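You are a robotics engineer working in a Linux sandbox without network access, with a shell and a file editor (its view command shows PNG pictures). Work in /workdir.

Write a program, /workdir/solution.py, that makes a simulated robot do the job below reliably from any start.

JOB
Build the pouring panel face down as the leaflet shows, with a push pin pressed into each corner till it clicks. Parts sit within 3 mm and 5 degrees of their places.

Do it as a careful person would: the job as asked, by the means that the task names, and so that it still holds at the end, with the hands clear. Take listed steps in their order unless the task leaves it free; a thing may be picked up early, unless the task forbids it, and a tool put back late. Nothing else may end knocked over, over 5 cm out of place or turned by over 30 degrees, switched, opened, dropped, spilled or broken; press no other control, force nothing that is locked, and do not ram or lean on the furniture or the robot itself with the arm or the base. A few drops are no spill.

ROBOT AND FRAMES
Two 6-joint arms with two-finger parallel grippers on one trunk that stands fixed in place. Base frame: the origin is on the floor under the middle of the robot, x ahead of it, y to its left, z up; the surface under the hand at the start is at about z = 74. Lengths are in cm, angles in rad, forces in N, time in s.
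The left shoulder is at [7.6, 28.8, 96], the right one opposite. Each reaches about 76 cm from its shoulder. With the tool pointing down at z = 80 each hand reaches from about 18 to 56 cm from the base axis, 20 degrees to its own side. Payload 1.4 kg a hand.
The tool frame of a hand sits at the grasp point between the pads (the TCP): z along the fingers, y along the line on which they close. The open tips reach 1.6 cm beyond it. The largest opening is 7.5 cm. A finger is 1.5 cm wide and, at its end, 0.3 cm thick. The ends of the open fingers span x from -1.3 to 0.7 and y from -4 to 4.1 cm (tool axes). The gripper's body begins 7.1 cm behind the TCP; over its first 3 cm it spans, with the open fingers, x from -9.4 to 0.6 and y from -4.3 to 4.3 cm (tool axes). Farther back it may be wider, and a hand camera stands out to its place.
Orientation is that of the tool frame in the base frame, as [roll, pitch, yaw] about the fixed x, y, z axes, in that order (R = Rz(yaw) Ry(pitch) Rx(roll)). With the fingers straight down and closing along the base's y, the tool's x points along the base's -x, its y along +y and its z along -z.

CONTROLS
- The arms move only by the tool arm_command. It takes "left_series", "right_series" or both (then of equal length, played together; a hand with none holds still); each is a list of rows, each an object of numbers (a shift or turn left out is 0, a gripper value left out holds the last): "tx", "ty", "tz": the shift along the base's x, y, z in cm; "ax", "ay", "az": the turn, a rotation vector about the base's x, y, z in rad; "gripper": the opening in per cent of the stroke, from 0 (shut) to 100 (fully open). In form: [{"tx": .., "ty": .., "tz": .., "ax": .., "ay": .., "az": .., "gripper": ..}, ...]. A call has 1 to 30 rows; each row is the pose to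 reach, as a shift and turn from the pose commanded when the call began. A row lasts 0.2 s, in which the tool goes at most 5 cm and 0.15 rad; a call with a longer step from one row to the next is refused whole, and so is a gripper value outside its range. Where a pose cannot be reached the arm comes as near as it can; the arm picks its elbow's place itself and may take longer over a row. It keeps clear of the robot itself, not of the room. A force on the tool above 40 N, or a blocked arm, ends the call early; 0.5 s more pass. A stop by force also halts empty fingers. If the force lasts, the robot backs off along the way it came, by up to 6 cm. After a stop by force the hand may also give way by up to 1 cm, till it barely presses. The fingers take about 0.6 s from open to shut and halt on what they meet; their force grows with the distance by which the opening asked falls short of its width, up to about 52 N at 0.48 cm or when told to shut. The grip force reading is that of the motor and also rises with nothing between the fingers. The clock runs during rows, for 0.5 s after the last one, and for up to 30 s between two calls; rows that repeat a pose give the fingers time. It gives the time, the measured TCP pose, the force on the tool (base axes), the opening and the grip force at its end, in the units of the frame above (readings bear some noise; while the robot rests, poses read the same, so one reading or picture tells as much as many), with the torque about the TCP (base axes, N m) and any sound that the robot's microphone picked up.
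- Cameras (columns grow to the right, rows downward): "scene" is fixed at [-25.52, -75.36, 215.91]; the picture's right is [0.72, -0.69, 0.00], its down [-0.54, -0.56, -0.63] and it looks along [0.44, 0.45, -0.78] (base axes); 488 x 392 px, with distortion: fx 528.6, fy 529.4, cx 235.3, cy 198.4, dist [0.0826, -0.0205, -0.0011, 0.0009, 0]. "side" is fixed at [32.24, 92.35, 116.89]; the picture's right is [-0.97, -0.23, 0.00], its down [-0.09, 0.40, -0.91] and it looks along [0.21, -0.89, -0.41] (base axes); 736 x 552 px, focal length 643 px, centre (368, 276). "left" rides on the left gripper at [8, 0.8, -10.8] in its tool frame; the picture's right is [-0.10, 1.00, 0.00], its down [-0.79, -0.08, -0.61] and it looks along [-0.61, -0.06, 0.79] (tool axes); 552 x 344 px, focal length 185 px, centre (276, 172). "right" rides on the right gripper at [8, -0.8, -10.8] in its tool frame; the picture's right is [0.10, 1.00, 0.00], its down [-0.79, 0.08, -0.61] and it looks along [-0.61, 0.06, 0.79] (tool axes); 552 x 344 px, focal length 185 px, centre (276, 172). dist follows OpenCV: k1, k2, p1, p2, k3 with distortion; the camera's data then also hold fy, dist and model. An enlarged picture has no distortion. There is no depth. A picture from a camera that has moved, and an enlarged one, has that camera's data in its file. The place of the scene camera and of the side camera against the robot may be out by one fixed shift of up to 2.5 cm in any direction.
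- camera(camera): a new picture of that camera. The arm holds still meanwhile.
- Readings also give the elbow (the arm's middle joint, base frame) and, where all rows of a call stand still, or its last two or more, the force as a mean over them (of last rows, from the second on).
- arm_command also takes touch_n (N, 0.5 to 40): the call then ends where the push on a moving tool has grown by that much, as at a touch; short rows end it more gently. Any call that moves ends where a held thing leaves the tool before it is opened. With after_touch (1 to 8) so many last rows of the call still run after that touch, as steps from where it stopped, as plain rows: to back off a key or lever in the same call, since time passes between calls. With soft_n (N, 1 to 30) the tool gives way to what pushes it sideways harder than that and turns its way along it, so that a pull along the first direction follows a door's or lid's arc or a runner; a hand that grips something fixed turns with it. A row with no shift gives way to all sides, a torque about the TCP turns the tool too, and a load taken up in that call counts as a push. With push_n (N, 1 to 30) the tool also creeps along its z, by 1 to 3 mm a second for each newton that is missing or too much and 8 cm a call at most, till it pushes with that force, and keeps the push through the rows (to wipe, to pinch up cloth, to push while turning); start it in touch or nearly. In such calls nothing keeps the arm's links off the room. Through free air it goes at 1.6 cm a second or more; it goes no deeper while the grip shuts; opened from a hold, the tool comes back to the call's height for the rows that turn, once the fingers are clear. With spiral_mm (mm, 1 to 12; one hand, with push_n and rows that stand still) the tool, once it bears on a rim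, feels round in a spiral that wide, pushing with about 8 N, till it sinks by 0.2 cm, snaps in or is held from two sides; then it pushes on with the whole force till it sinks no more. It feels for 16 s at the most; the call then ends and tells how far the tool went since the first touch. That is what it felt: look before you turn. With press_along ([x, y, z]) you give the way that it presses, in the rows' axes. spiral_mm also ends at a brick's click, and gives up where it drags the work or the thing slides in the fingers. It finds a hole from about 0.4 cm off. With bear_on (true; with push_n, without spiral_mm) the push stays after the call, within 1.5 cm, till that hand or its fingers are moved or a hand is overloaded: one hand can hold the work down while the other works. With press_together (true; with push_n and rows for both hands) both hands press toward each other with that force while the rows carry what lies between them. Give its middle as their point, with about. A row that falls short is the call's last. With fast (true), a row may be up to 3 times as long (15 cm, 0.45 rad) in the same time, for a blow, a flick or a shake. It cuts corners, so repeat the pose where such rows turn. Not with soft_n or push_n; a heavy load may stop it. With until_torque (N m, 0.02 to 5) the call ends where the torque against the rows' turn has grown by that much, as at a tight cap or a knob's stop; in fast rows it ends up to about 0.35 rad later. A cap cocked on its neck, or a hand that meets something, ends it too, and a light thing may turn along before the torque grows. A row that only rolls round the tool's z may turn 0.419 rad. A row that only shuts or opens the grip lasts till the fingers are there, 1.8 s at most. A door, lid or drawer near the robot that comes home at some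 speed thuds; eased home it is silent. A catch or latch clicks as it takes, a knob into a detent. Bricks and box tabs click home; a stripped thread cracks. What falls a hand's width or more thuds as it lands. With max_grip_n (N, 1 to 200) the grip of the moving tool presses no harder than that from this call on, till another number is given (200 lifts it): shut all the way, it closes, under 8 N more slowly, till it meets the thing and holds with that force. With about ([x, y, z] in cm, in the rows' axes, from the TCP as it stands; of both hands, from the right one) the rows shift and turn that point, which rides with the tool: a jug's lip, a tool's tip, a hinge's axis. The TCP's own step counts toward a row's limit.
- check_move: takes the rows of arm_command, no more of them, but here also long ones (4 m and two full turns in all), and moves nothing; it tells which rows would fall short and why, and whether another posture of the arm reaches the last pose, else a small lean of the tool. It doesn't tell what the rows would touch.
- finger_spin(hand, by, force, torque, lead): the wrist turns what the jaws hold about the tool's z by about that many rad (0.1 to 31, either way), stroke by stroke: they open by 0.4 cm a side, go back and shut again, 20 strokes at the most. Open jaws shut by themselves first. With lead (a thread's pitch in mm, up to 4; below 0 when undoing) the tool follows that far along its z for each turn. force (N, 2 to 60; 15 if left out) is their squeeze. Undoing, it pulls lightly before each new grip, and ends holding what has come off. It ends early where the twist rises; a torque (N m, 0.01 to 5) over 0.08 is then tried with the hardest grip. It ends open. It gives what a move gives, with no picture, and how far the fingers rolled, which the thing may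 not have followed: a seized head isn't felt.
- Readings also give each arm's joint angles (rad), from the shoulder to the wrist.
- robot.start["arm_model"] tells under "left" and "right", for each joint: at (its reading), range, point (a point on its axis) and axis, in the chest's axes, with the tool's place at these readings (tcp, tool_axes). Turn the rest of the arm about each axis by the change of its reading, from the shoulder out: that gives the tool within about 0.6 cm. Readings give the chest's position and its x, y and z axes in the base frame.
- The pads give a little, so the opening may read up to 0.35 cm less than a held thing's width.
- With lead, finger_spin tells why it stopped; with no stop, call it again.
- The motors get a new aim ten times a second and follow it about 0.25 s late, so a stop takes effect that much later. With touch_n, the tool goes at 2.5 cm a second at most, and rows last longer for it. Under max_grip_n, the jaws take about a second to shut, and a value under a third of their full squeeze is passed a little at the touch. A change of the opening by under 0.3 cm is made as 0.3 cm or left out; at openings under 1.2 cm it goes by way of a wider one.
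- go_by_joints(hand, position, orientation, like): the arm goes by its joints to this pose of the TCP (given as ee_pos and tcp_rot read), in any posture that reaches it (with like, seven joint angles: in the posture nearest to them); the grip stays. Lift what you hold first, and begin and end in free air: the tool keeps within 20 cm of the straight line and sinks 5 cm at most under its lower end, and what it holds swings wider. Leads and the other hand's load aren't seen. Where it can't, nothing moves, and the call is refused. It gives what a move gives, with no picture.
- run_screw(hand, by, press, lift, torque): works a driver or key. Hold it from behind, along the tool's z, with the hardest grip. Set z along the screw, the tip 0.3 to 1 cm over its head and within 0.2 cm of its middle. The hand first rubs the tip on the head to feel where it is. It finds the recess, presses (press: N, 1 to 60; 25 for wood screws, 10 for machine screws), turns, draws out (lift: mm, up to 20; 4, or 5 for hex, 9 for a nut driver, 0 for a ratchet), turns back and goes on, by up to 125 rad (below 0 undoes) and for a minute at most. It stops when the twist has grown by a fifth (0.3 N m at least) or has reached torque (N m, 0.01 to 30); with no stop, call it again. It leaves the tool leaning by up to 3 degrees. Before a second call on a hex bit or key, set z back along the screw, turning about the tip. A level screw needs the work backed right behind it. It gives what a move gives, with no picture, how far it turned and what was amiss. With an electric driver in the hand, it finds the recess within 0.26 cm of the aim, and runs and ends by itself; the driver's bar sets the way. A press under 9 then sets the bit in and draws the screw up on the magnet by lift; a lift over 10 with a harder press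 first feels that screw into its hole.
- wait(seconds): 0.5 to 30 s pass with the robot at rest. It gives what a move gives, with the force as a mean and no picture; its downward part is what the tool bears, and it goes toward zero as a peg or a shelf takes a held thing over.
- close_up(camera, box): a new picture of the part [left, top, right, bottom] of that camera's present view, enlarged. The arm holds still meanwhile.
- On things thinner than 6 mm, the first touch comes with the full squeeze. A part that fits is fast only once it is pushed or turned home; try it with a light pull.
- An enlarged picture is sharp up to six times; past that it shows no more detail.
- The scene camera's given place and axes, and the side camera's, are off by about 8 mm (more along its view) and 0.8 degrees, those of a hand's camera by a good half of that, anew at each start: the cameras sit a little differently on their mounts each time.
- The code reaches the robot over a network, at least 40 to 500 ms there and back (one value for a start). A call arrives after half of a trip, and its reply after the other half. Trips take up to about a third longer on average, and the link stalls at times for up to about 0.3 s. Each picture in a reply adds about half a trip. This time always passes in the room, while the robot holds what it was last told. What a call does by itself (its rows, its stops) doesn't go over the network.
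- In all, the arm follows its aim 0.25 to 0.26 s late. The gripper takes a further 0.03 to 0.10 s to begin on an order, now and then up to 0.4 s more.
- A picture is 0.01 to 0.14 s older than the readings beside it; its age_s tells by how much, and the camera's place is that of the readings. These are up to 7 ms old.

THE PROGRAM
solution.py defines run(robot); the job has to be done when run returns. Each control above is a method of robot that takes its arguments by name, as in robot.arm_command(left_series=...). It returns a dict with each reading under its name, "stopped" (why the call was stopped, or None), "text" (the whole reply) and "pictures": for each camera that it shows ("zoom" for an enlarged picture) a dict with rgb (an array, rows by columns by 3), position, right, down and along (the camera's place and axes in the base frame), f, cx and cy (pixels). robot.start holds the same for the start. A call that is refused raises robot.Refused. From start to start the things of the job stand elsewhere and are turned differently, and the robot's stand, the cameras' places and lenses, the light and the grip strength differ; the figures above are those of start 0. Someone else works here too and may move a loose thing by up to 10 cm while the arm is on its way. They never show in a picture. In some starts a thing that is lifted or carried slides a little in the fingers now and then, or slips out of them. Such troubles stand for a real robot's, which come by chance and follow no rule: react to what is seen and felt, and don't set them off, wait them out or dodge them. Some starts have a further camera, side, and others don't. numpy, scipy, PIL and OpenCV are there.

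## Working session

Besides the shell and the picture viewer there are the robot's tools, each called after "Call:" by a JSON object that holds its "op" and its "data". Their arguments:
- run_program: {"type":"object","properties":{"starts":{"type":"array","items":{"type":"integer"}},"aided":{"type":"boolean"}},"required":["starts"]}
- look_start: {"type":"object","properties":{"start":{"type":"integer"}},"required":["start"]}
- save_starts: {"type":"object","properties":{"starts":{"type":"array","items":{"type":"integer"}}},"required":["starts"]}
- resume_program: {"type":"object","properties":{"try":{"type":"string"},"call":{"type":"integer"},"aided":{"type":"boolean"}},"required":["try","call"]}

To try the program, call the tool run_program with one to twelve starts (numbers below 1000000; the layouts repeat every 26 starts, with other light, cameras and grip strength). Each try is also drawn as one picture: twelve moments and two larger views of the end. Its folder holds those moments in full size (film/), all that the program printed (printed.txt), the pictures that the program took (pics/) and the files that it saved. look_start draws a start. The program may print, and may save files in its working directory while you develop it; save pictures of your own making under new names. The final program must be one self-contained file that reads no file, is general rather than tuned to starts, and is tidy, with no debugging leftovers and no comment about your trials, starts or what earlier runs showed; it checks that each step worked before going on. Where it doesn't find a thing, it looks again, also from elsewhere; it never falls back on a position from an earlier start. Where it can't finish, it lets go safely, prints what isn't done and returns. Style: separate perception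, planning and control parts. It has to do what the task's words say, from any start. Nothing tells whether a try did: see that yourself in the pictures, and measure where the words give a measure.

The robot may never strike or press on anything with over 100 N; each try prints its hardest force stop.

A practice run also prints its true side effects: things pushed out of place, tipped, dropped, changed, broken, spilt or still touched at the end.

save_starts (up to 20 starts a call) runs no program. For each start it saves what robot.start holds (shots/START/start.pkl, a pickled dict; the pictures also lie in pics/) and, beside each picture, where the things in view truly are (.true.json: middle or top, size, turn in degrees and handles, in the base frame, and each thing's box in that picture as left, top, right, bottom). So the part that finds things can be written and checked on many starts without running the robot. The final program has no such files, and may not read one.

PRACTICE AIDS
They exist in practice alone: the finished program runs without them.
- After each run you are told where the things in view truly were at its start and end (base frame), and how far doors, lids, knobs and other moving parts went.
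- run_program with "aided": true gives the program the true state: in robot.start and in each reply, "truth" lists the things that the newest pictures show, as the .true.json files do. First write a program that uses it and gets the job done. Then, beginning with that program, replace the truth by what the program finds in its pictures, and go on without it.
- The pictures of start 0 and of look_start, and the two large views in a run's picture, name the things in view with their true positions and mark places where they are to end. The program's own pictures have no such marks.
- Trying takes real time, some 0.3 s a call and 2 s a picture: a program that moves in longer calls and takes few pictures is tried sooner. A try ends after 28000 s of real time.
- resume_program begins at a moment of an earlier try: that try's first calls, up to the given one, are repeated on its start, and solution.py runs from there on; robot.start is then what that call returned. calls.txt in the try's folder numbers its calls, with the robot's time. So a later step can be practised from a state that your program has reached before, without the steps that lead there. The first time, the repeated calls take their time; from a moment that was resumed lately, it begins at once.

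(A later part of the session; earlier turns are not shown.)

```bash
cd /workdir; cat src/f_plan.py
```

```text
# ================================================================= planning

def strain(arm, q):
    """How awkward each set of joint angles is; infinite where the arm can't take it."""
    low, high = np.maximum(arm.low, (-1.9, -0.6, 0.46, -9, -9, -9)), np.minimum(arm.high, (1.9, 9, 2.7, 9, 9, 9))
    room = np.minimum(q - low, high - q)
    return np.where(room.min(-1) > 0.06, (soft(room, 0.35, 0) ** 2).sum(-1), np.inf)


def outline(hand, gap=None):
    """Points all over the hand and its load, in the tool frame."""
    points = hand_shape(round(hand.gap if gap is None else gap, 1), hand.arm.side).skin
    return points if hand.load is None else np.vstack([points, carry(hand.load.local, hand.load.shape.skin)])


def route(scene, hand, goal, gap=None):
    """Joint angles to pass through on a clear way to the goal, or None."""
    arm, points = hand.arm, outline(hand, gap)

    def room(tool):
        return scene.clearance(carry(tool, points), hand.load)

    def drawn_back(q, back, up):
        pose = arm.frames(q)[-1]
        return arm.bounded(arm.solve(shifted(pose, up * UP - back * unit((pose[:3, 3] - arm.root) * (1, 1, 0)))))

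    def clear(path):
        tools = arm.tool(np.vstack([np.linspace(a, b, 60) for a, b in zip(path, path[1:])]))
        steps = step_between(tools[:-1], tools[1:])
        gone = np.r_[0, np.cumsum(norm(steps[:, :3]) + 15 * norm(steps[:, 3:]))]
        margins = np.minimum(1.3, np.minimum(first + 0.3 * gone, last + 0.3 * (gone[-1] - gone)) - 0.6)
        samples = np.random.default_rng(0).permutation(np.unique(gone // 1.5, return_index=True)[1])
        return all(room(tools[k]) > margins[k] for k in samples)

    first, last = room(arm.tool(hand.q)), room(arm.tool(goal))
    for back, up in ((0, 0), (0, 4), (0, 8), (6, 8), (-6, 10), (12, 12), (0, 18), (16, 18), (24, 14)):
        path = [hand.q, drawn_back(hand.q, back, up), drawn_back(goal, back, up), goal] if up else [hand.q, goal]
        if clear(path):
            return path[1:]
    return None


class Lookouts:
    """Poses all over one arm's range from which its camera can look at the table."""

    def __init__(self, hand):
        self.hand = hand
        draw = functools.partial(np.random.default_rng(0).uniform, size=4000)
        heading, out = hand.arm.side * draw(-0.8, 1.3), draw(20, 56)
        at = np.c_[hand.arm.root[:2] + out[:, None] * np.c_[np.cos(heading), np.sin(heading)], draw(82, 110)]
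        tools = tool_pose(at, heading + draw(-2, 2), draw(-38, 55) * DEG) @ make_pose(rot_x(draw(-0.25, 0.25)))
        q = hand.arm.solve(tools)
        self.q = q[strain(hand.arm, q) < 0.6]

    def sight(self, points):
        """How well each point is seen from each lookout, from 0 to 1."""
        lens = View(self.hand.lens, self.hand.camera())
        free = lens.cover(self.hand.in_view(lens.camera), 6) == 0
        free[:8] = free[-8:] = free[:, :8] = free[:, -8:] = False
        cameras = self.hand.arm.tool(self.q) @ self.hand.arm.mount()
        local = carry(inverse(cameras), points)
        pixels = local[..., :2] / np.maximum(local[..., 2:], 1e-3) * lens.focal + lens.centre
        column, row = np.moveaxis(np.clip(pixels, 0, lens.size - 1).astype(int), -1, 0)
        far = norm(local)
        steep = (cameras[:, None, 2, 3] - points[:, 2]) / far
        return free[row, column] * soft(steep, 0.42, 0.72) * soft(far, 75, 42)

    def best(self, scene, merit):
        """The best lookout that the arm has a clear way to: its index and that way."""
        points = outline(self.hand)
        for k in np.argsort(-merit)[:np.sum(merit > 0)]:
            if scene.clearance(carry(self.hand.arm.tool(self.q[k]), points), self.hand.load) > 1.5:
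                path = route(scene, self.hand, self.q[k])
                if path is not None:
                    return k, path
        raise Trouble('there is no place to look from')


HOVER = 5.5
RELAY_COST = 2.5
EASY = 3.5      # the most that taking a part should cost
FAR = 57.0      # from an arm; a part beyond this is near the end of its reach
RUN_UP = 1.4    # from a rake to the part, as a stroke begins
HANDY_X = 42.0
PRESS_POINT = np.array([-0.1, 0, 0.42])
PRESS_FORCE = 26.0


# A tool pose in a part's frame, the part's width there, and the opening to come with. A final grasp will do for
# mounting the part, an exact one allows no leeway, and one with a tilt is for setting the part down at that tilt.
Grasp = collections.namedtuple('Grasp', 'pose width opening cost final exact tilt', defaults=(True, False, None))


def pads_on(point, yaw, lean, depth):
    """The tool pose whose pads hold a point, with the lowest corner of their tips that far below it."""
    rot = tool_pose((0, 0, 0), yaw, lean)[:3, :3]
    tip, inward = rot @ (0.14, 0, FINGER_TIP), rot @ (-0.2, 0, -0.98)
    lowest = min((rot @ (x, 0, FINGER_TIP))[2] for x in (0.73, -0.45))
    return make_pose(rot, point - tip - inward * (lowest + depth - tip[2]) / inward[2])


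def bar_grasps(shape):
    """To mount a bar it is held near one end, so that the camera sees that end's hole and its dowel."""
    hole = shape.bounds[1][0] - BAR_HALF_WIDTH
    return [Grasp(flat_pose(0, 0, 0, flip) @ pads_on((along - hole, 0, 1.0), 0, lean * DEG, 0.7), 2 * BAR_HALF_WIDTH, 4.2,
                  (lean - 8) ** 2 / 2500 + {6: 0.0, 7.5: 0.6}.get(along, 0.1), 4 < along < 8)
            for flip in (0, np.pi) for along in (2.8, 4.5, 6, 7.5, hole) for lean in range(-25, 46, 10)]


def block_grasps():
    """The plate lies on the bars at the end, so to mount it the pads take it over its foot, and only just."""
    holds = [(side, 0.7, 0.35) for side in range(4)] + [(side, -1.9, 0.6) for side in range(2)]
    return [Grasp(pads_on((along * (1 - side % 2), along * (side % 2), 1.65), side * np.pi / 2, lean * DEG, depth),
                  2 * BLOCK_HALF, FULL_GAP, (lean - 5) ** 2 / 2500 + 0.5 * (along < 0), along > 0)
            for side, along, depth in holds for lean in range(-25, 46, 10)]


def pin_grasps():
    """A lying pin is taken by its head, with the tool leaning so far that it can then hold the pin upright.

    Where the fingers can't get at it from the sides, it is taken from end to end to be laid elsewhere.
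    """
    pin = lying_pin(0, 0, 0, 0)
    head, middle = carry(pin, PIN_HEAD), carry(pin, np.mean(PIN.bounds, 0))
    final = {(0, -38): 0.1, (0, -35): 0.0, (0, -30): 0.2, (180, 45): 12.0}
    ways = {(yaw, lean): (lean - 5) ** 2 / 5000 for yaw in (0, 180) for lean in range(-25, 46, 10)} | final
    across = [Grasp(inverse(pin) @ pads_on(head, yaw * DEG, lean * DEG, 0.75), PIN_WIDTH, 3.5, cost, (yaw, lean) in final)
              for (yaw, lean), cost in ways.items()]
    lengthwise = [Grasp(inverse(pin) @ pads_on(middle, yaw * DEG, lean * DEG, 0.9), PIN_HEIGHT + NEEDLE, 6.2,
                        1.5 + (lean - 5) ** 2 / 5000, final=False, exact=True)
                  for yaw in (-90, 90) for lean in range(-15, 46, 10)]
    return across + lengthwise


def bar_turns(shape):
    """A bar on its side or its back is rolled so far that it falls onto its next side when it is let go."""
    for roll, to in ((90, 38), (-90, -38), (180, 118), (180, 242)):
        rest, tilt = (rested(shape, rot_x(angle * DEG)) for angle in (roll, to))
        _, width, height = np.ptp(carry(rest, np.array(shape.bounds)), axis=0)
        for along, flip, lean in itertools.product((0, -3, 3), (0, np.pi), range(-15, 36, 10)):
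            pose = inverse(rest) @ pads_on((along, 0, height - 0.45), flip, lean * DEG, 0.45)
            cost = (lean - 5) ** 2 / 2500 + abs(along) / 5
            yield rest[2, :3], Grasp(pose, width, width + 1.1, cost, False, True, raised(tilt, 0.2))


def block_turns():
    """A block on its back is taken by its foot and stood on its side, from where the usual grasps take it."""
    for foot, tilt, heading in (((1.22, 0.5, 0.45), rot_x(266 * DEG), 90), ((0.5, 1.22, 0.45), rot_y(94 * DEG), 0)):
        rest = rested(BLOCK, rot_x(np.pi))
        for flip, lean in itertools.product((0, 180), (-45, -40, -35, 35, 40, 45, 50)):
            pose = inverse(rest) @ pads_on(carry(rest, foot), (heading + flip) * DEG, lean * DEG, 0.55)
            yield rest[2, :3], Grasp(pose, 3.15, 4.6, 0.0, False, True, rested(BLOCK, tilt))


GRASPS = {LONG_BAR: bar_grasps(LONG_BAR), SHORT_BAR: bar_grasps(SHORT_BAR), BLOCK: block_grasps(), PIN: pin_grasps()}
TURNS = {LONG_BAR: [*bar_turns(LONG_BAR)], SHORT_BAR: [*bar_turns(SHORT_BAR)], BLOCK: [*block_turns()], PIN: []}


def grasps_for(part):
    """The grasps for a part as it lies: those that turn it over if it needs that."""
    return [grasp for up, grasp in TURNS[part.shape] if up @ part.pose[2, :3] > 0.75] or GRASPS[part.shape]


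# For each seat, in the panel's frame, the poses that are equally right there.
SEATS = {LONG_BAR: [flat_pose(x, 0, 0, np.array([-0.5, 0.5]) * np.pi) for x in DOWELS[:2, 0]],
         SHORT_BAR: [flat_pose(0, y, 0, np.array([0, np.pi])) for y in DOWELS[1:3, 1]],
         BLOCK: [flat_pose(*DOWELS[k], DOWEL_HEIGHT, np.array([np.pi + k * np.pi / 2])) @ make_pose(at=-BLOCK_HOLE)
                 for k in range(4)],
         PIN: [flat_pose(x, y, DOWEL_HEIGHT, np.arange(0, 360, 10) * DEG) for x, y in DOWELS]}


def free_seats(scene, shape):
    taken = [part.local[:3, 3] for part in scene.parts(shape) if part.base is scene.panel]
    return [seat for seat in SEATS[shape] if all(norm(seat[0, :3, 3] - place) > 3 for place in taken)]


def backed(tool, by):
    """The tool pose drawn up by so much, within the plane of its pads."""
    across = tool[..., :3, 1]
    return shifted(tool, by * unit(UP - across * across[..., 2:]))


def hand_fits(scene, arm, tool, opening, *ignored):
    """Whether the open hand is clear there and on its way down; the tips may come down to a surface."""
    skin = hand_shape(opening, arm.side).skin
    tips = skin[:, 2] > -1.25
    return all(scene.clearance(carry(backed(tool, up), skin[~tips]), *ignored) > 0.55
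               and scene.clearance(carry(backed(tool, up + 0.55), skin[tips]), *ignored) > 0.25
               for up in (0, 1.5, 3.5))


def leeway(part):
    """Poses a little off a part's own, for which a grasp still takes it, and what they cost."""
    if part.shape is PIN:
        roll, turn = grid((0, -7, 7, -14, 14, -20, 20), (0, -9, 9, -18, 18))
        about, rot = PIN_HEAD, rot_x(turn * DEG) @ rot_z(roll * DEG)
        cost, lift = (roll / 12) ** 2 + np.abs(turn) / 12, 0.024 * np.abs(roll)
    elif part.shape is BLOCK:
        turn = np.array([0, -8, 8, -15, 15])
        about, rot, cost, lift = np.zeros(3), rot_z(turn * DEG), np.abs(turn) / 12, 0 * turn
    else:
        roll = np.array([0, -6, 6, -12, 12])
        about, rot, cost, lift = UP, rot_x(roll * DEG), np.abs(roll) / 10, 0.035 * np.abs(roll)
    return raised(part.pose @ make_pose(rot, about) @ make_pose(at=-about), lift), cost


def rake_poses(bar, grip, part, way):
    """Poses of a bar that is held at grip, with its other end low behind a part; and what each costs."""
    end = -np.sign(grip[0, 3])
    options = grid((-1, 1), np.array([0, 6, 12, 18, 26, 34]) * DEG, np.arange(-60, 61, 10) * DEG, (3.2, 1.5))
    side, slope, roll, beyond = np.compress(options[1] * options[3] < 1.1, options, axis=1)
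    rot = rot_z(np.arctan2(way[1], way[0]) + side * np.pi / 2) @ rot_y(end * slope) @ rot_x(roll)
    behind = ((part.middle - part.corners()) @ way).max() + BAR_HALF_WIDTH + RUN_UP
    blade = np.outer(end * (bar.shape.bounds[1][0] - beyond), (1, 0, 0)) + UP
    poses = make_pose(rot, part.middle - behind * way) @ make_pose(at=-blade)
    lowest = carry(poses, np.vstack(bar.shape.corners))[..., 2].min(1)
    return raised(poses, TABLE_Z + 0.45 - lowest), 2 * slope + 1.5 * np.abs(roll) - 0.6 * beyond


Move = collections.namedtuple('Move', 'cost part hand grasp take put seat')
Stroke = collections.namedtuple('Stroke', 'cost move part start shift')


def cheapest_of(options):
    return min(filter(None, options), key=lambda option: option.cost, default=None)


class Planner:
    """Finds the cheapest way for a part to a seat, laying it down to take it anew up to twice on the way."""

    def __init__(self, scene, hands):
        self.scene, self.hands = scene, hands
        self.failures = {hand: [] for hand in hands}     # tool poses

    @contextlib.contextmanager
    def attempt(self, hand, tool):
        """Remembers where a hand was working if the enclosed step fails."""
        self.failures[hand].append(tool)
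        yield
        self.failures[hand].pop()

    def effort(self, hand, tools):
        """The strain of working at each tool pose and of coming to it; more where a step has failed before."""
        arm = hand.arm
        cost = np.maximum(*(strain(arm, arm.motors_for(backed(tools, by), rough=True)) for by in (0, HOVER)))
        for failed in self.failures[hand]:
            cost += 2 * np.exp(-((tools - failed) ** 2 * (2, 2, 2, 0.1)).sum((-1, -2)))
        return cost

    def distance(self, places):
        """How far each place is from the nearer arm."""
        return np.min([norm((places - hand.arm.root)[..., :2]) for hand in self.hands], axis=0)

    def spots(self, part):
        """Poses with level room all round in which a part can be laid: not before the panel, and on it only if due."""
        scene, relief = self.scene, Relief(self.scene.without(part))
        x, y, yaw = np.random.default_rng(0).uniform((20, -55, 0), (62, 62, 2 * np.pi), (30000, 3)).T
        places = np.c_[x, y, relief.heights[relief.cells(np.c_[x, y, 0 * x])]]
        poses = level_pose(part.shape, *places.T, yaw)
        points, berth = carry(poses, part.shape.skin[::7]), 1.2 if part.shape in BARS else 1.8
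        cells = relief.cells(points)
        level = relief.around(berth)[cells].max(1) - relief.around(berth, cv2.erode)[cells].min(1) < 0.1
        hull = ConvexHull(scene.extent).equations
        on_table = (places[:, 2] < TABLE_Z + 0.05) & ((places[:, :2] @ hull[:, :2].T + hull[:, 2]).max(1) < -2.5)
        on_panel = (np.abs(places[:, 2] - scene.panel.pose[2, 3]) < 0.1) & (part.shape is scene.due())
        x, y, _ = np.moveaxis(carry(inverse(scene.panel.pose), points), -1, 0)
        before = ((x < -PANEL_HALF[0]) & (np.abs(y) < PANEL_HALF[1] + 2)).any(1)
        return poses[level & (on_table | on_panel) & ~before & (self.distance(places) < FAR - 2)][:2500]

    def plan(self, part, seats, relays):
        """The first move of the cheapest way with one of these numbers of relays, or None."""
        scene, held = self.scene, part.base in self.hands
        if (part.base.grasp if held else grasps_for(part)[0]).tilt is not None:
            return self.set_down(part)
        pairs = [(hand, grasp) for hand in self.hands for grasp in GRASPS[part.shape]]
        starts, start_cost = leeway(part)
        if held:
            pairs.append((part.base, self.present_grasp(part)))
            starts, start_cost = starts[:1], start_cost[:1]
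        seats = np.vstack(seats)
        goals = scene.panel.pose @ seats
        poses = np.vstack([starts, goals] + ([self.spots(part)] if any(relays) else []))
        begin, end, spots = np.split(np.arange(len(poses)), np.cumsum([len(starts), len(goals)]))
        cost = np.array([self.effort(hand, poses @ grasp.pose) + grasp.cost / 2 for hand, grasp in pairs])
        cost[:, begin] += start_cost
        cost[np.ix_([grasp.exact for _, grasp in pairs], begin[1:])] = np.inf
        cost[:, end] += 0.1 * (PANEL_HALF[0] - (goals - scene.panel.pose)[:, 0, 3])
        cost[:, spots] += 0.004 * norm(poses[spots, :2, 3] - scene.panel.pose[:2, 3])
        cost[np.ix_([not grasp.final for _, grasp in pairs], end)] = np.inf
        if held:
            cost[:, 0] = np.r_[np.full(len(pairs) - 1, np.inf), 0]
        checked = {(len(pairs) - 1, 0)} if held else set()
        for _ in range(1500):
            total, chain = self.cheapest(cost, begin, end, spots, relays)
            if not np.isfinite(total):
                return None
            for pair, pose in [step for step in chain if step not in checked]:
                hand, grasp = pairs[pair]
                if not hand_fits(scene, hand.arm, poses[pose] @ grasp.pose, grasp.opening, part):
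                    cost[pair, pose] = np.inf
                    break
                checked.add((pair, pose))
            else:
                (pair, first), (_, second) = chain[:2]
                hand, grasp = pairs[pair]
                seat = seats[second - len(starts)] if len(chain) == 2 else None
                return Move(total, part, hand, grasp, poses[first] @ grasp.pose, poses[second], seat)
        return None

    @staticmethod
    def present_grasp(part):
        """How a part is held; it still does for mounting if it is much like one of the grasps for that."""
        pose, planned = inverse(part.local), part.base.grasp
        steps = step_between(pose, np.array([grasp.pose for grasp in GRASPS[part.shape] if grasp.final]))
        final = planned.final and np.any((norm(steps[:, :3]) < 1.3) & (norm(steps[:, 3:]) < 0.45))
        return planned._replace(pose=pose, cost=0.0, final=final)

    @staticmethod
    def cheapest(cost, begin, end, spots, relays):
        """The cheapest chain of (pair, pose) through the table of costs, and its total."""
        arrive, leave, between = cost[:, begin].min(1), cost[:, end].min(1), cost[:, spots]
        layers, totals = [], [arrive + leave]
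        for _ in range(max(relays) if len(spots) else 0):
            laid = arrive[:, None] + between
            taken = laid.min(0) + RELAY_COST + between
            layers.append((laid, taken))
            arrive = taken.min(1)
            totals.append(arrive + leave)
        totals = np.where(np.isin(range(len(totals)), relays)[:, None], totals, np.inf)
        count, pair = np.unravel_index(totals.argmin(), totals.shape)
        chain = [(pair, end[cost[pair, end].argmin()])]
        for laid, taken in reversed(layers[:count]):
            spot = taken[pair].argmin()
            chain.append((pair, spots[spot]))
            pair = laid[:, spot].argmin()
            chain.append((pair, spots[spot]))
        chain.append((pair, begin[cost[pair, begin].argmin()]))
        return totals.min(), chain[::-1]

    def next_move(self, parts, seats, direct=True):
        """The cheapest first move of any of these parts; a cheap direct one is looked for first, where that is allowed."""
        for relays in ([0], [0, 1, 2]) if direct else ([1, 2],):
            move = cheapest_of(self.plan(part, seats, relays) for part in parts)
            if any(relays) or (move and move.cost < 2 * RELAY_COST):
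                return move

    def set_down(self, part):
        """The easiest move that lays a part down anywhere, at the tilt that its grasp asks for; or None."""
        spots, options = self.spots(part), []
        for move in self.holds(part):
            poses = spots if move.grasp.tilt is None else spots @ move.grasp.tilt
            costs = move.cost + self.effort(move.hand, poses @ move.grasp.pose) + 0.01 * norm(poses[:, :3, 3] - part.middle)
            options += [move._replace(cost=costs[k], put=poses[k]) for k in np.argsort(costs)[:80] if np.isfinite(costs[k])]
        return next((move for move in sorted(options, key=lambda move: move.cost)
                     if hand_fits(self.scene, move.hand.arm, move.put @ move.grasp.pose, move.grasp.opening, part)), None)

    def press_pose(self, pin, busy):
        """The hand and the tool pose to press a standing pin home: pads on its head, tips over its flange."""
        yaw, lean = grid(np.arange(0, 360, 10) * DEG, np.arange(0, 36, 5) * DEG)
        tools = tool_pose(pin.pose[:3, 3] + 1.85 * UP, yaw, lean) @ make_pose(at=-PRESS_POINT)
        options = []
        for hand in self.hands:
            costs = self.effort(hand, tools) + lean + 0.7 * (hand is not busy)
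            for k in np.flatnonzero(np.isfinite(costs)):
                q = hand.arm.motors_for(tools[k])
                lag = hand.arm.lag_for(q, -PRESS_FORCE * UP, PRESS_POINT)
                options.append((costs[k] + strain(hand.arm, q + lag) + 40 * lag[3:] @ lag[3:], hand, tools[k]))
        for cost, hand, tool in sorted(options, key=lambda option: option[0]):
            if np.isfinite(cost) and hand_fits(self.scene, hand.arm, tool, 4.0, pin):
                return hand, tool
        raise Trouble('no hand can press a pin')

    def takes(self, part, *ignored):
        """The moves that take a part at ease, one for each hand and grasp that will do; the cheapest first."""
        grasps = grasps_for(part)
        starts, start_cost = leeway(part)
        tools = starts @ np.array([grasp.pose for grasp in grasps])[:, None]
        costs = np.array([self.effort(hand, tools) for hand in self.hands]) + start_cost
        costs += [[grasp.cost / 2] for grasp in grasps]
        costs[:, [grasp.exact for grasp in grasps], 1:] = np.inf
        while costs.min() < EASY:
            side, kind, start = best = np.unravel_index(costs.argmin(), costs.shape)
            move = Move(costs[best], part, self.hands[side], grasps[kind], tools[kind, start], part.pose, None)
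            costs[best] = np.inf
            if hand_fits(self.scene, move.hand.arm, move.take, move.grasp.opening, part, *ignored):
                costs[side, kind] = np.inf
                yield move

    def holds(self, part):
        """The ways to hold a part: as it is held, or else as it can be taken."""
        if part.base in self.hands:
            return [Move(0.0, part, part.base, self.present_grasp(part), None, None, None)]
        return list(self.takes(part))

    def within_reach(self, shape, pose):
        """Whether a part could be taken at a pose, once the other loose parts are out of the way."""
        return any(self.takes(Body(shape, pose), *(part for kind in PARTS for part in self.scene.loose(kind))))

    def stranded(self):
        return [part for part in self.scene.lying() if not self.within_reach(part.shape, part.pose)]

    def remoteness(self, part):
        """A map of how far a part would have to slide from each place, around the other things, to be well in reach."""
        relief = Relief(self.scene.without(part, *(hand.load for hand in self.hands)))
        toll = 1.5 * (relief.around(3.6 if part.shape is BLOCK else 2.4) > TABLE_Z + 0.5)
        left = 99.0 * ((self.distance(relief.PLACES) > (54 if part.shape in BARS else 60)) | (toll > 0))
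        steps = relief.STEP * np.hypot(*np.indices((5, 5)) - 2)
        for _ in range(45):
            left = np.minimum(left, grey_erosion(left, structure=-steps) + toll)
        return left

    def rake_shifts(self, part, way, remoteness):
        """The rake's shifts along a way that would bring a part nearer or into reach, however it turns; with their gains."""
        turns = np.array((-10, 10) if part.shape in BARS else (0, 60, 120)) * DEG
        skin, loads = carry(part.pose, part.shape.skin[::3]), [hand.load for hand in self.hands]
        needed, found = min(self.scene.room(skin, part, *loads), 0.6) - 0.1, []
        for length in np.arange(1, 12):
            before, after = (remoteness[Relief.cells(part.middle + far * way)] for far in (0, length))
            if after > before + 6 or self.scene.room(skin + (length + 0.7) * way, part, *loads) < needed:
                break
            if length in (3, 5, 8, 11):
                poses = shifted(swung(part.pose, part.middle, turns), (length - 0.7) * way)
                reached = np.mean([self.within_reach(part.shape, pose) for pose in poses])
                gain = before - after + reached * (3 + 0.6 * after) - 0.1 * length
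                found += [(gain, (length + RUN_UP) * way)] if gain > 1 else []
        return found

    def stroke_is_clear(self, stroke):
        """Whether bar and hand are clear of the other things on their way down, along and up."""
        bar, grasp, arm = stroke.move.part, stroke.move.grasp, stroke.move.hand.arm
        points = np.vstack([carry(inverse(grasp.pose), bar.shape.skin), hand_shape(round(grasp.width, 1), arm.side).skin[::2]])
        along = shifted(stroke.start @ grasp.pose, np.linspace(stroke.shift, 0 * stroke.shift, 7))
        above = [raised(along[-1], 2.5), backed(raised(along[-1], 1.0), HOVER), raised(along[0], HOVER)]
        return all(self.scene.clearance(carry(tool, points), bar, stroke.part) > 0.44 for tool in [*along, *above])

    def best_stroke(self, part, holds):
        """The best stroke at a part, with a bar held by one of these moves; or None."""
        options, remoteness = [], self.remoteness(part)
        for way in rot_z(np.arange(0, 360, 12) * DEG)[:, 0]:
            shifts = self.rake_shifts(part, way, remoteness)
            for move in holds if shifts else []:
                grip = move.grasp.pose
                poses, costs = rake_poses(move.part, grip, part, way)
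                costs += move.cost + 2 * self.effort(move.hand, poses @ grip)
                best = [k for k in np.argsort(costs)[:12] if np.isfinite(costs[k])]
                for gain, shift in shifts if best else []:
                    totals = costs[best] - gain + self.effort(move.hand, shifted(poses[best], shift) @ grip)
                    options += [Stroke(total, move, part, pose, shift) for total, pose in zip(totals, poses[best]) if total < 2]
        return next(filter(self.stroke_is_clear, sorted(options, key=lambda stroke: stroke.cost)[:4000]), None)

    def strokes(self):
        """The best stroke for each part out of reach; the bar in hand is preferred, and next a bar that is due."""
        bars, strokes = self.scene.loose(LONG_BAR) + self.scene.loose(SHORT_BAR), []
        for part in self.stranded():
            holds = {}
            for bar in [bar for bar in bars if bar is not part]:
                detour = 0 if bar.base else any(hand.load for hand in self.hands) + (bar.shape is not self.scene.due())
                for move in self.holds(bar):
                    near = norm((part.middle - move.hand.arm.root)[:2]) < 86
                    if near and move.grasp.tilt is None and abs(move.grasp.pose[0, 3]) > 4:
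                        kind = move.hand, bar.shape, round(abs(move.grasp.pose[0, 3])), *move.grasp.pose[0, :3].round(2) * np.sign(move.grasp.pose[0, 3])
                        holds[kind] = cheapest_of([holds.get(kind), move._replace(cost=move.cost / 3 + detour)])
            strokes.append(self.best_stroke(part, holds.values()))
        return list(filter(None, strokes))

    def panel_goal(self):
        """Where to draw the panel, or None: on its mat, and so near that the far pins can be pressed firmly."""
        scene, panel = self.scene, self.scene.panel
        far = self.distance(carry(scene.mat.pose, DOWELS @ np.eye(2, 3))).max()
        step = step_between(panel.pose, shifted(scene.mat.pose, (-np.clip(far - 54.5, 0, 4.2), 0, PANEL_Z - TABLE_Z)))
        goal, assembly = panel.pose, scene.assembly()
        needed = min(scene.room(carry(goal, PANEL.skin), *assembly), 0.5) - 0.1
        for pose in (nudged(panel.pose, share * step) for share in np.linspace(0.1, 1, 10)):
            if scene.room(carry(pose, PANEL.skin), *assembly) < needed:
                break
            goal = pose
        return goal if norm(carry(goal, PANEL.skin) - carry(panel.pose, PANEL.skin)).max() > 2.6 else None

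    def panel_move(self, goal):
        """The move that draws the panel to a goal by one of the bars on it, or None."""
        options = []
        for bar in [thing for thing in self.scene.assembly() if thing.shape in BARS]:
            for move in self.takes(bar):
                tool = goal @ inverse(self.scene.panel.pose) @ move.take
                cost = move.cost + self.effort(move.hand, tool) + 0.1 * abs(move.grasp.pose[0, 3])
                if np.isfinite(cost) and hand_fits(self.scene, move.hand.arm, tool, move.grasp.opening, *self.scene.assembly()):
                    options.append(move._replace(cost=cost, put=goal))
        return cheapest_of(options)
```

```bash
cd /workdir; cat src/b_shapes.py
```

```text
TABLE, MAT, WOOD, DOWEL, CHERRY, BLUE, STEEL, HAND, HOLE, CARD = range(10)


class Shape:
    """Convex solids, with the edges of them that a camera can see."""

    def __init__(self, name):
        self.name = name
        self.solids = []     # (face normals, face offsets, material, middle, radius)
        self.corners = []    # the solids' vertices
        self.lines = []      # (from, to)
        self.rings = []      # (middle, radius, is a hole); their axis is z
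        self.cones = []      # (x, y, lower (radius, z), upper (radius, z))

    def solid(self, points, material):
        points = np.array(points, float)
        faces = np.unique(ConvexHull(points).equations.round(7), axis=0)
        middle = (points.min(0) + points.max(0)) / 2
        self.solids.append((faces[:, :3], -faces[:, 3], material, middle, norm(points - middle).max()))
        self.corners.append(points)

    def prism(self, outline, low, high, material):
        self.solid([(x, y, z) for x, y in outline for z in (low, high)], material)
        for a, b in zip(outline, outline[1:] + outline[:1]):
            for line in (((*a, low), (*b, low)), ((*a, high), (*b, high)), ((*a, low), (*a, high))):
                self.lines.append(np.array(line, float))

    def box(self, x0, x1, y0, y1, low, high, material):
        self.prism([(x0, y0), (x1, y0), (x1, y1), (x0, y1)], low, high, material)

    def turned(self, x, y, profile, material):
        """A convex body of revolution; profile lists (radius, z)."""
        around = np.arange(20) * np.pi / 10
        self.solid([(x + r * np.cos(a), y + r * np.sin(a), z) for r, z in profile for a in around], material)
        self.cones += [(x, y, *pair) for pair in zip(profile, profile[1:])]

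    def ring(self, x, y, z, radius, hole=False):
        self.rings.append((np.array([x, y, z], float), radius, hole))

    def edge_points(self, eye, spacing):
        """Points on the edges as seen from eye, their tangents, and which lie on a hole's rim."""
        lines = list(self.lines)
        for x, y, (r0, z0), (r1, z1) in self.cones:
            away = eye - (x, y, z0)
            cosine = (r0 + (r1 - r0) / (z1 - z0) * away[2]) / max(norm(away[:2]), 1e-6)
            if abs(cosine) < 0.9:
                for a in np.arctan2(away[1], away[0]) + np.arccos(cosine) * np.array([1, -1]):
                    lines.append(np.array([(x + r * np.cos(a), y + r * np.sin(a), z) for r, z in ((r0, z0), (r1, z1))]))
        points, tangents, holes = [], [], []
        for a, b in lines:
            n = int(np.clip(round(norm(b - a) / spacing), 1, 150))
            points.append(a + np.outer((np.arange(n) + 0.5) / n, b - a))
            tangents.append(np.tile(unit(b - a), (n, 1)))
            holes.append(np.zeros(n, bool))
        for middle, radius, hole in self.rings:
            n = int(np.clip(2 * np.pi * radius / spacing, 10, 48))
            a = np.arange(n) * 2 * np.pi / n
            points.append(middle + radius * np.c_[np.cos(a), np.sin(a), 0 * a])
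            tangents.append(np.c_[-np.sin(a), np.cos(a), 0 * a])
            holes.append(np.full(n, hole))
        return np.vstack(points), np.vstack(tangents), np.concatenate(holes)

    def cast(self, eye, rays, shrink=0.0):
        """Where rays from eye first meet the shape (in ray lengths), the material and the normal there."""
        first = np.full(len(rays), np.inf)
        material = np.zeros(len(rays), int)
        normal = np.zeros((len(rays), 3))
        heading = unit(rays)
        for normals, offsets, stuff, middle, radius in self.solids:
            to_middle = middle - eye
            near = np.flatnonzero(to_middle @ to_middle - (heading @ to_middle) ** 2 < (radius + abs(shrink)) ** 2)
            if not len(near):
                continue
            slope = rays[near] @ normals.T + 1e-12
            reach = (offsets - shrink - normals @ eye) / slope
            entries = np.where(slope < 0, reach, -np.inf)
            entry = entries.max(1)
            hit = (entry < np.where(slope > 0, reach, np.inf).min(1)) & (entry > 0) & (entry < first[near])
            first[near[hit]] = entry[hit]
            material[near[hit]] = stuff
            normal[near[hit]] = normals[entries[hit].argmax(1)]
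        return first, material, normal

    def distance(self, points):
        """How far points lie outside the shape; near its corners a little less than that."""
        return np.min([(points @ normals.T - offsets).max(1) for normals, offsets, *_ in self.solids], axis=0)

    def bounds(self):
        corners = np.vstack(self.corners)
        return corners.min(0), corners.max(0)

    def skin(self):
        """Points all over the surface, closer together on small solids."""
        found = []
        for corners, (*_, radius) in zip(self.corners, self.solids):
            spacing = 0.45 if radius < 3 else 0.9
            points = [corners]
            for triangle in corners[ConvexHull(corners).simplices]:
                count = int(norm(triangle - np.roll(triangle, 1, 0)).max() / spacing * 2) + 2
                u, v = grid(*[np.linspace(0, 1, count)] * 2)
                points.append(np.c_[u, v, 1 - u - v][u + v < 1.001] @ triangle)
            points = np.vstack(points)
            points = points[np.unique(np.round(points / spacing), axis=0, return_index=True)[1]]
            found += [points, corners[:12]]
        return np.vstack(found)


TABLE_Z = 74.0
MAT_THICK = 0.3
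PANEL_HALF = np.array([10.15, 12.7])
PANEL_THICK = 0.6
PANEL_Z = TABLE_Z + MAT_THICK + PANEL_THICK
BAR_HALF_WIDTH = 1.2
BAR_HEIGHT = 2.0
DOWELS = (PANEL_HALF - BAR_HALF_WIDTH) * [(1, 1), (-1, 1), (-1, -1), (1, -1)]
DOWEL_RADIUS = 0.49
DOWEL_HEIGHT = 2.5
HOLE_RADIUS = 0.54
BLOCK_HALF = 2.8
BLOCK_PLATE = 0.5
BLOCK_HEIGHT = 1.9
BLOCK_HOLE = np.array([-1.6, -1.6, BLOCK_HEIGHT])
NEEDLE = 1.2
PIN_HEIGHT = 3.09
PIN_RADIUS = 1.29
PIN_HEAD = np.array([0, 0, 2.82])
PIN_WIDTH = 2.0
PIN_SLOPE = 5.4 * DEG
FINGER_TIP = 1.52
FULL_GAP = 7.5


def panel_shape():
    """Origin: the middle of the upper face; y runs along the long sides."""
    shape = Shape('panel')
    shape.box(-PANEL_HALF[0], PANEL_HALF[0], -PANEL_HALF[1], PANEL_HALF[1], -PANEL_THICK, 0, WOOD)
    for x, y in DOWELS:
        shape.turned(x, y, [(DOWEL_RADIUS, 0), (DOWEL_RADIUS, DOWEL_HEIGHT - 0.2), (0.36, DOWEL_HEIGHT)], DOWEL)
        shape.ring(x, y, 0, DOWEL_RADIUS)
        shape.ring(x, y, DOWEL_HEIGHT, 0.26, hole=True)
    return shape


def mat_shape():
    shape = Shape('mat')
    shape.box(-13, 13, -15.5, 15.5, 0, MAT_THICK, MAT)
    return shape


def bar_shape(name, half, lap_below):
    """Origin: the middle of the underside; x runs along the bar."""
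    shape = Shape(name)
    w, shoulder = BAR_HALF_WIDTH, half - 2 * BAR_HALF_WIDTH
    low, high = (0, BAR_HEIGHT / 2) if lap_below else (BAR_HEIGHT / 2, BAR_HEIGHT)
    shape.box(-half, half, -w, w, low, high, WOOD)
    shape.box(-shoulder, shoulder, -w, w, BAR_HEIGHT - high, BAR_HEIGHT - low, WOOD)
    for x in (w - half, half - w):
        shape.ring(x, 0, high, HOLE_RADIUS, hole=True)
        shape.ring(x, 0, low, HOLE_RADIUS, hole=True)
    return shape


def block_shape():
    """Origin: under the middle of the plate, level with the foot's sole; the hole lies toward -x, -y."""
    shape = Shape('corner block')
    h, cut, inner = BLOCK_HALF, 1.2, -0.35
    shape.prism([(-h, -h), (h, -h), (h, cut), (cut, h), (-h, h)], BLOCK_HEIGHT - BLOCK_PLATE, BLOCK_HEIGHT, CHERRY)
    shape.prism([(inner, inner), (h, inner), (h, cut), (cut, h), (inner, h)], 0, BLOCK_HEIGHT - BLOCK_PLATE, CHERRY)
    shape.ring(*BLOCK_HOLE, HOLE_RADIUS, hole=True)
    shape.ring(*BLOCK_HOLE[:2], BLOCK_HEIGHT - BLOCK_PLATE, HOLE_RADIUS, hole=True)
    return shape


def pin_shape():
    """Origin: the root of the needle; z runs from there to the head."""
    shape = Shape('push pin')
    shape.turned(0, 0, [(PIN_RADIUS, 0), (PIN_RADIUS, 0.16), (1.21, 0.34), (0.75, 0.75)], BLUE)
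    shape.turned(0, 0, [(0.75, 0.75), (0.65, 2.4)], BLUE)
    shape.turned(0, 0, [(0.65, 2.4), (1.01, 2.65), (1.01, 2.99), (0.89, PIN_HEIGHT)], BLUE)
    shape.turned(0, 0, [(0.09, -NEEDLE), (0.09, 0)], STEEL)
    for radius, z in ((PIN_RADIUS, 0), (PIN_RADIUS, 0.16), (1.01, 2.65), (1.01, 2.99), (0.89, PIN_HEIGHT)):
        shape.ring(0, 0, z, radius)
    return shape


def rack_shape():
    shape = Shape('rack')
    shape.box(-11, 11, -1.8, 1.8, 0, 1.6, WOOD)
    return shape


def leaflet_shape():
    """Origin: the middle of the front foot; the board leans back along x."""
    shape = Shape('leaflet')
    shape.solid([(x, y, z) for x, z in ((0, 0), (15.2, 26.4), (18.5, 0)) for y in (-21, 21)], CARD)
    board = np.array([(0, -21, 0), (0, 21, 0), (15.2, 21, 26.4), (15.2, -21, 26.4)])
    shape.lines += zip(board, np.roll(board, 1, 0))
    return shape


def block_of(name, *limits):
    shape = Shape(name)
    shape.box(*limits, HAND)
    return shape


def stand_shape():
    """The robot's own stand and the feet of its arms, with the room that it keeps around them; in the base frame."""
    shape = Shape('stand')
    profile = (-20, 70), (17.5, 70), (17.5, 85), (15, 90), (-20, 90)
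    shape.solid([(x, y, z) for x, z in profile for y in (-45, 45)], HAND)
    for y in (-29, 29):
        shape.turned(7, y, [(7, 90), (7, 101)], HAND)
    return shape


@functools.lru_cache(maxsize=None)
def hand_shape(gap, side):
    """The gripper and its camera in the tool frame; side is -1 for the left hand and 1 for the right."""
    shape = Shape('hand')
    tip = [(0.73, FINGER_TIP, 0.25), (-0.45, FINGER_TIP, 0.25), (0.73, -1.3, 0.65), (-3.1, -1.3, 0.65)]
    root = tip[2:] + [(0.73, -5.4, 2.4), (-9.2, -5.5, 2.4), (0.73, -7, 2.4), (-9.2, -7, 2.4)]
    for outward, outline in itertools.product((-1, 1), (tip, root)):
        shape.solid([(x, outward * (gap / 2 + y), z) for x, z, thick in outline for y in (0, thick)], HAND)
    shape.solid(list(itertools.product((-9.4, 0.7), (-4.3, 4.3), (-9.2, -6.4))), HAND)
    shape.solid(list(itertools.product((-7.3, -1.5), (-2.9, 2.9), (-14.3, -9.2))), HAND)
    shape.solid(list(itertools.product((7.7, 10.3), np.array([-1.4, 1.4]) - 0.8 * side, (-13.6, -10.9))), HAND)
    return shape


PANEL = panel_shape()
MAT_SHAPE = mat_shape()
LONG_BAR = bar_shape('long bar', PANEL_HALF[1], True)
SHORT_BAR = bar_shape('short bar', PANEL_HALF[0], False)
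BLOCK = block_shape()
PIN = pin_shape()
RACK = rack_shape()
LEAFLET = leaflet_shape()
STAND = stand_shape()
BARS = (LONG_BAR, SHORT_BAR)
PARTS = {LONG_BAR: 2, SHORT_BAR: 2, BLOCK: 4, PIN: 4}


def lying_pin(x, y, level, yaw):
    """A pin on its side with its middle over x, y and its head toward yaw."""
    middle = flat_pose(x, y, level + PIN_RADIUS - 1.5 * PIN_SLOPE, yaw)
    return middle @ make_pose(rot_y(np.pi / 2 + PIN_SLOPE)) @ make_pose(at=(0, 0, -1.5))


def rested(shape, rot):
    """The pose in which a shape, so turned, touches level ground with its middle over the origin."""
    x, y, _ = rot @ np.mean(shape.bounds, 0)
    return make_pose(rot, (-x, -y, -(np.vstack(shape.corners) @ rot[2]).min()))


class Body:
    """A shape at a pose."""

    def __init__(self, shape, pose=np.eye(4)):
        self.shape = shape
        self.base = None    # the body or hand that this one rides on
        self.pose = pose

    @property
    def pose(self):
        return self.local if self.base is None else self.base.pose @ self.local

    @pose.setter
    def pose(self, pose):
        self.local = pose if self.base is None else inverse(self.base.pose) @ pose

    def ride_on(self, base):
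        pose = self.pose
        self.base = base
        self.pose = pose

    @property
    def middle(self):
        return carry(self.pose, np.mean(self.shape.bounds, 0))

    def cast(self, eye, rays, shrink=0.0):
        pose = self.pose
        rot = pose[:3, :3]
        first, material, normal = self.shape.cast((eye - pose[:3, 3]) @ rot, rays @ rot, shrink)
        return first, material, normal @ rot.T

    def clearance(self, points, within):
        """How near the points come to the body, or within if none comes that near."""
        pose = self.pose
        local = (points - pose[:3, 3]) @ pose[:3, :3]
        low, high = self.shape.bounds
        local = local[((local > low - within) & (local < high + within)).all(1)]
        return min(within, self.shape.distance(local).min()) if len(local) else within

    def corners(self):
        return carry(self.pose, np.vstack(self.shape.corners))


def cast_all(bodies, eye, rays, shrink=0.0):
    first = np.full(len(rays), np.inf)
    material = np.full(len(rays), TABLE)
    normal = np.tile(UP, (len(rays), 1))
    for body in bodies:
        reach, stuff, face = body.cast(eye, rays, shrink)
        nearer = reach < first
        first[nearer], material[nearer], normal[nearer] = reach[nearer], stuff[nearer], face[nearer]
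    return first, material, normal


def level_of(bodies, places):
    """The height of the uppermost body at each place, or of the table."""
    eye = np.r_[np.mean(places, 0)[:2], 1e4]
    rays = np.c_[places[:, :2], np.full(len(places), TABLE_Z)] - eye
    return 1e4 + np.minimum(cast_all(bodies, eye, rays)[0], 1) * rays[:, 2]


class Scene:
    """What is known to stand where."""

    def __init__(self):
        self.things = []
        self.guards = []                # spaces to keep out of
        self.panel = self.mat = None
        self.panel_lost = False
        self.extent = None              # points that are surely on the table
        self.last_seen = {}             # by shape: where a part went missing

    def forget(self, part):
        self.things.remove(part)
        self.last_seen[part.shape] = part.middle

    def without(self, *bodies):
        return [thing for thing in self.things if thing not in bodies]

    def parts(self, shape):
        return [thing for thing in self.things if thing.shape is shape]

    def missing(self, shape):
        return len(self.parts(shape)) < PARTS.get(shape, 1)

    def surveyed(self):
        return self.extent is not None

    def loose(self, shape):
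        return [part for part in self.parts(shape) if part.base is not self.panel]

    def lying(self):
        return [thing for thing in self.things if thing.shape in PARTS and thing.base is None]

    def due(self):
        """The kind of part that is to be mounted next."""
        return next((shape for shape, count in PARTS.items() if len(self.parts(shape)) - len(self.loose(shape)) < count), None)

    def on_panel(self, part):
        """Whether any of a part is over the panel or right beside it."""
        return np.all(np.abs(carry(inverse(self.panel.pose) @ part.pose, part.shape.skin)[:, :2]) < PANEL_HALF + 0.5, axis=1).any()

    @staticmethod
    def beside(part, others):
        return any(other.clearance(carry(part.pose, part.shape.skin), 4.0) < 4.0 for other in others)

    def assembly(self):
        return [self.panel] + [thing for thing in self.things if thing.base is self.panel]

    def clearance(self, points, *ignored):
        """How near the points come to anything, up to 2 cm; the leaflet is given a wider berth."""
        gaps = [points[:, 2].min() - TABLE_Z]
        for body in self.guards + self.without(*ignored):
            berth = 1.0 if body.shape is LEAFLET else 0.0
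            gaps.append(body.clearance(points, 2 + berth) - berth)
        return min(gaps)

    def room(self, points, *ignored):
        """How near the points come to a thing other than the table and the mat, up to 2 cm."""
        return min(thing.clearance(points, 2.0) for thing in self.without(self.mat, *ignored))


class Relief:
    """The height of whatever is uppermost, as a map of the table."""

    STEP = 0.4
    PLACES = np.stack(np.meshgrid(np.arange(10, 94, STEP), np.arange(-70, 82, STEP), [TABLE_Z], indexing='ij'), -1)[:, :, 0]

    def __init__(self, bodies):
        self.heights = np.float32(level_of(bodies, self.PLACES.reshape(-1, 3)).reshape(self.PLACES.shape[:2]))

    @classmethod
    def cells(cls, points):
        index = np.round((points - cls.PLACES[0, 0])[..., :2] / cls.STEP).astype(int)
        return tuple(np.moveaxis(np.clip(index, 0, np.subtract(cls.PLACES.shape[:2], 1)), -1, 0))

    def around(self, within, extreme=cv2.dilate):
        """The map of the greatest height, or with erode the least, that near to each place."""
        return extreme(self.heights, cv2.getStructuringElement(cv2.MORPH_ELLIPSE, (2 * round(within / self.STEP) + 1,) * 2))
```

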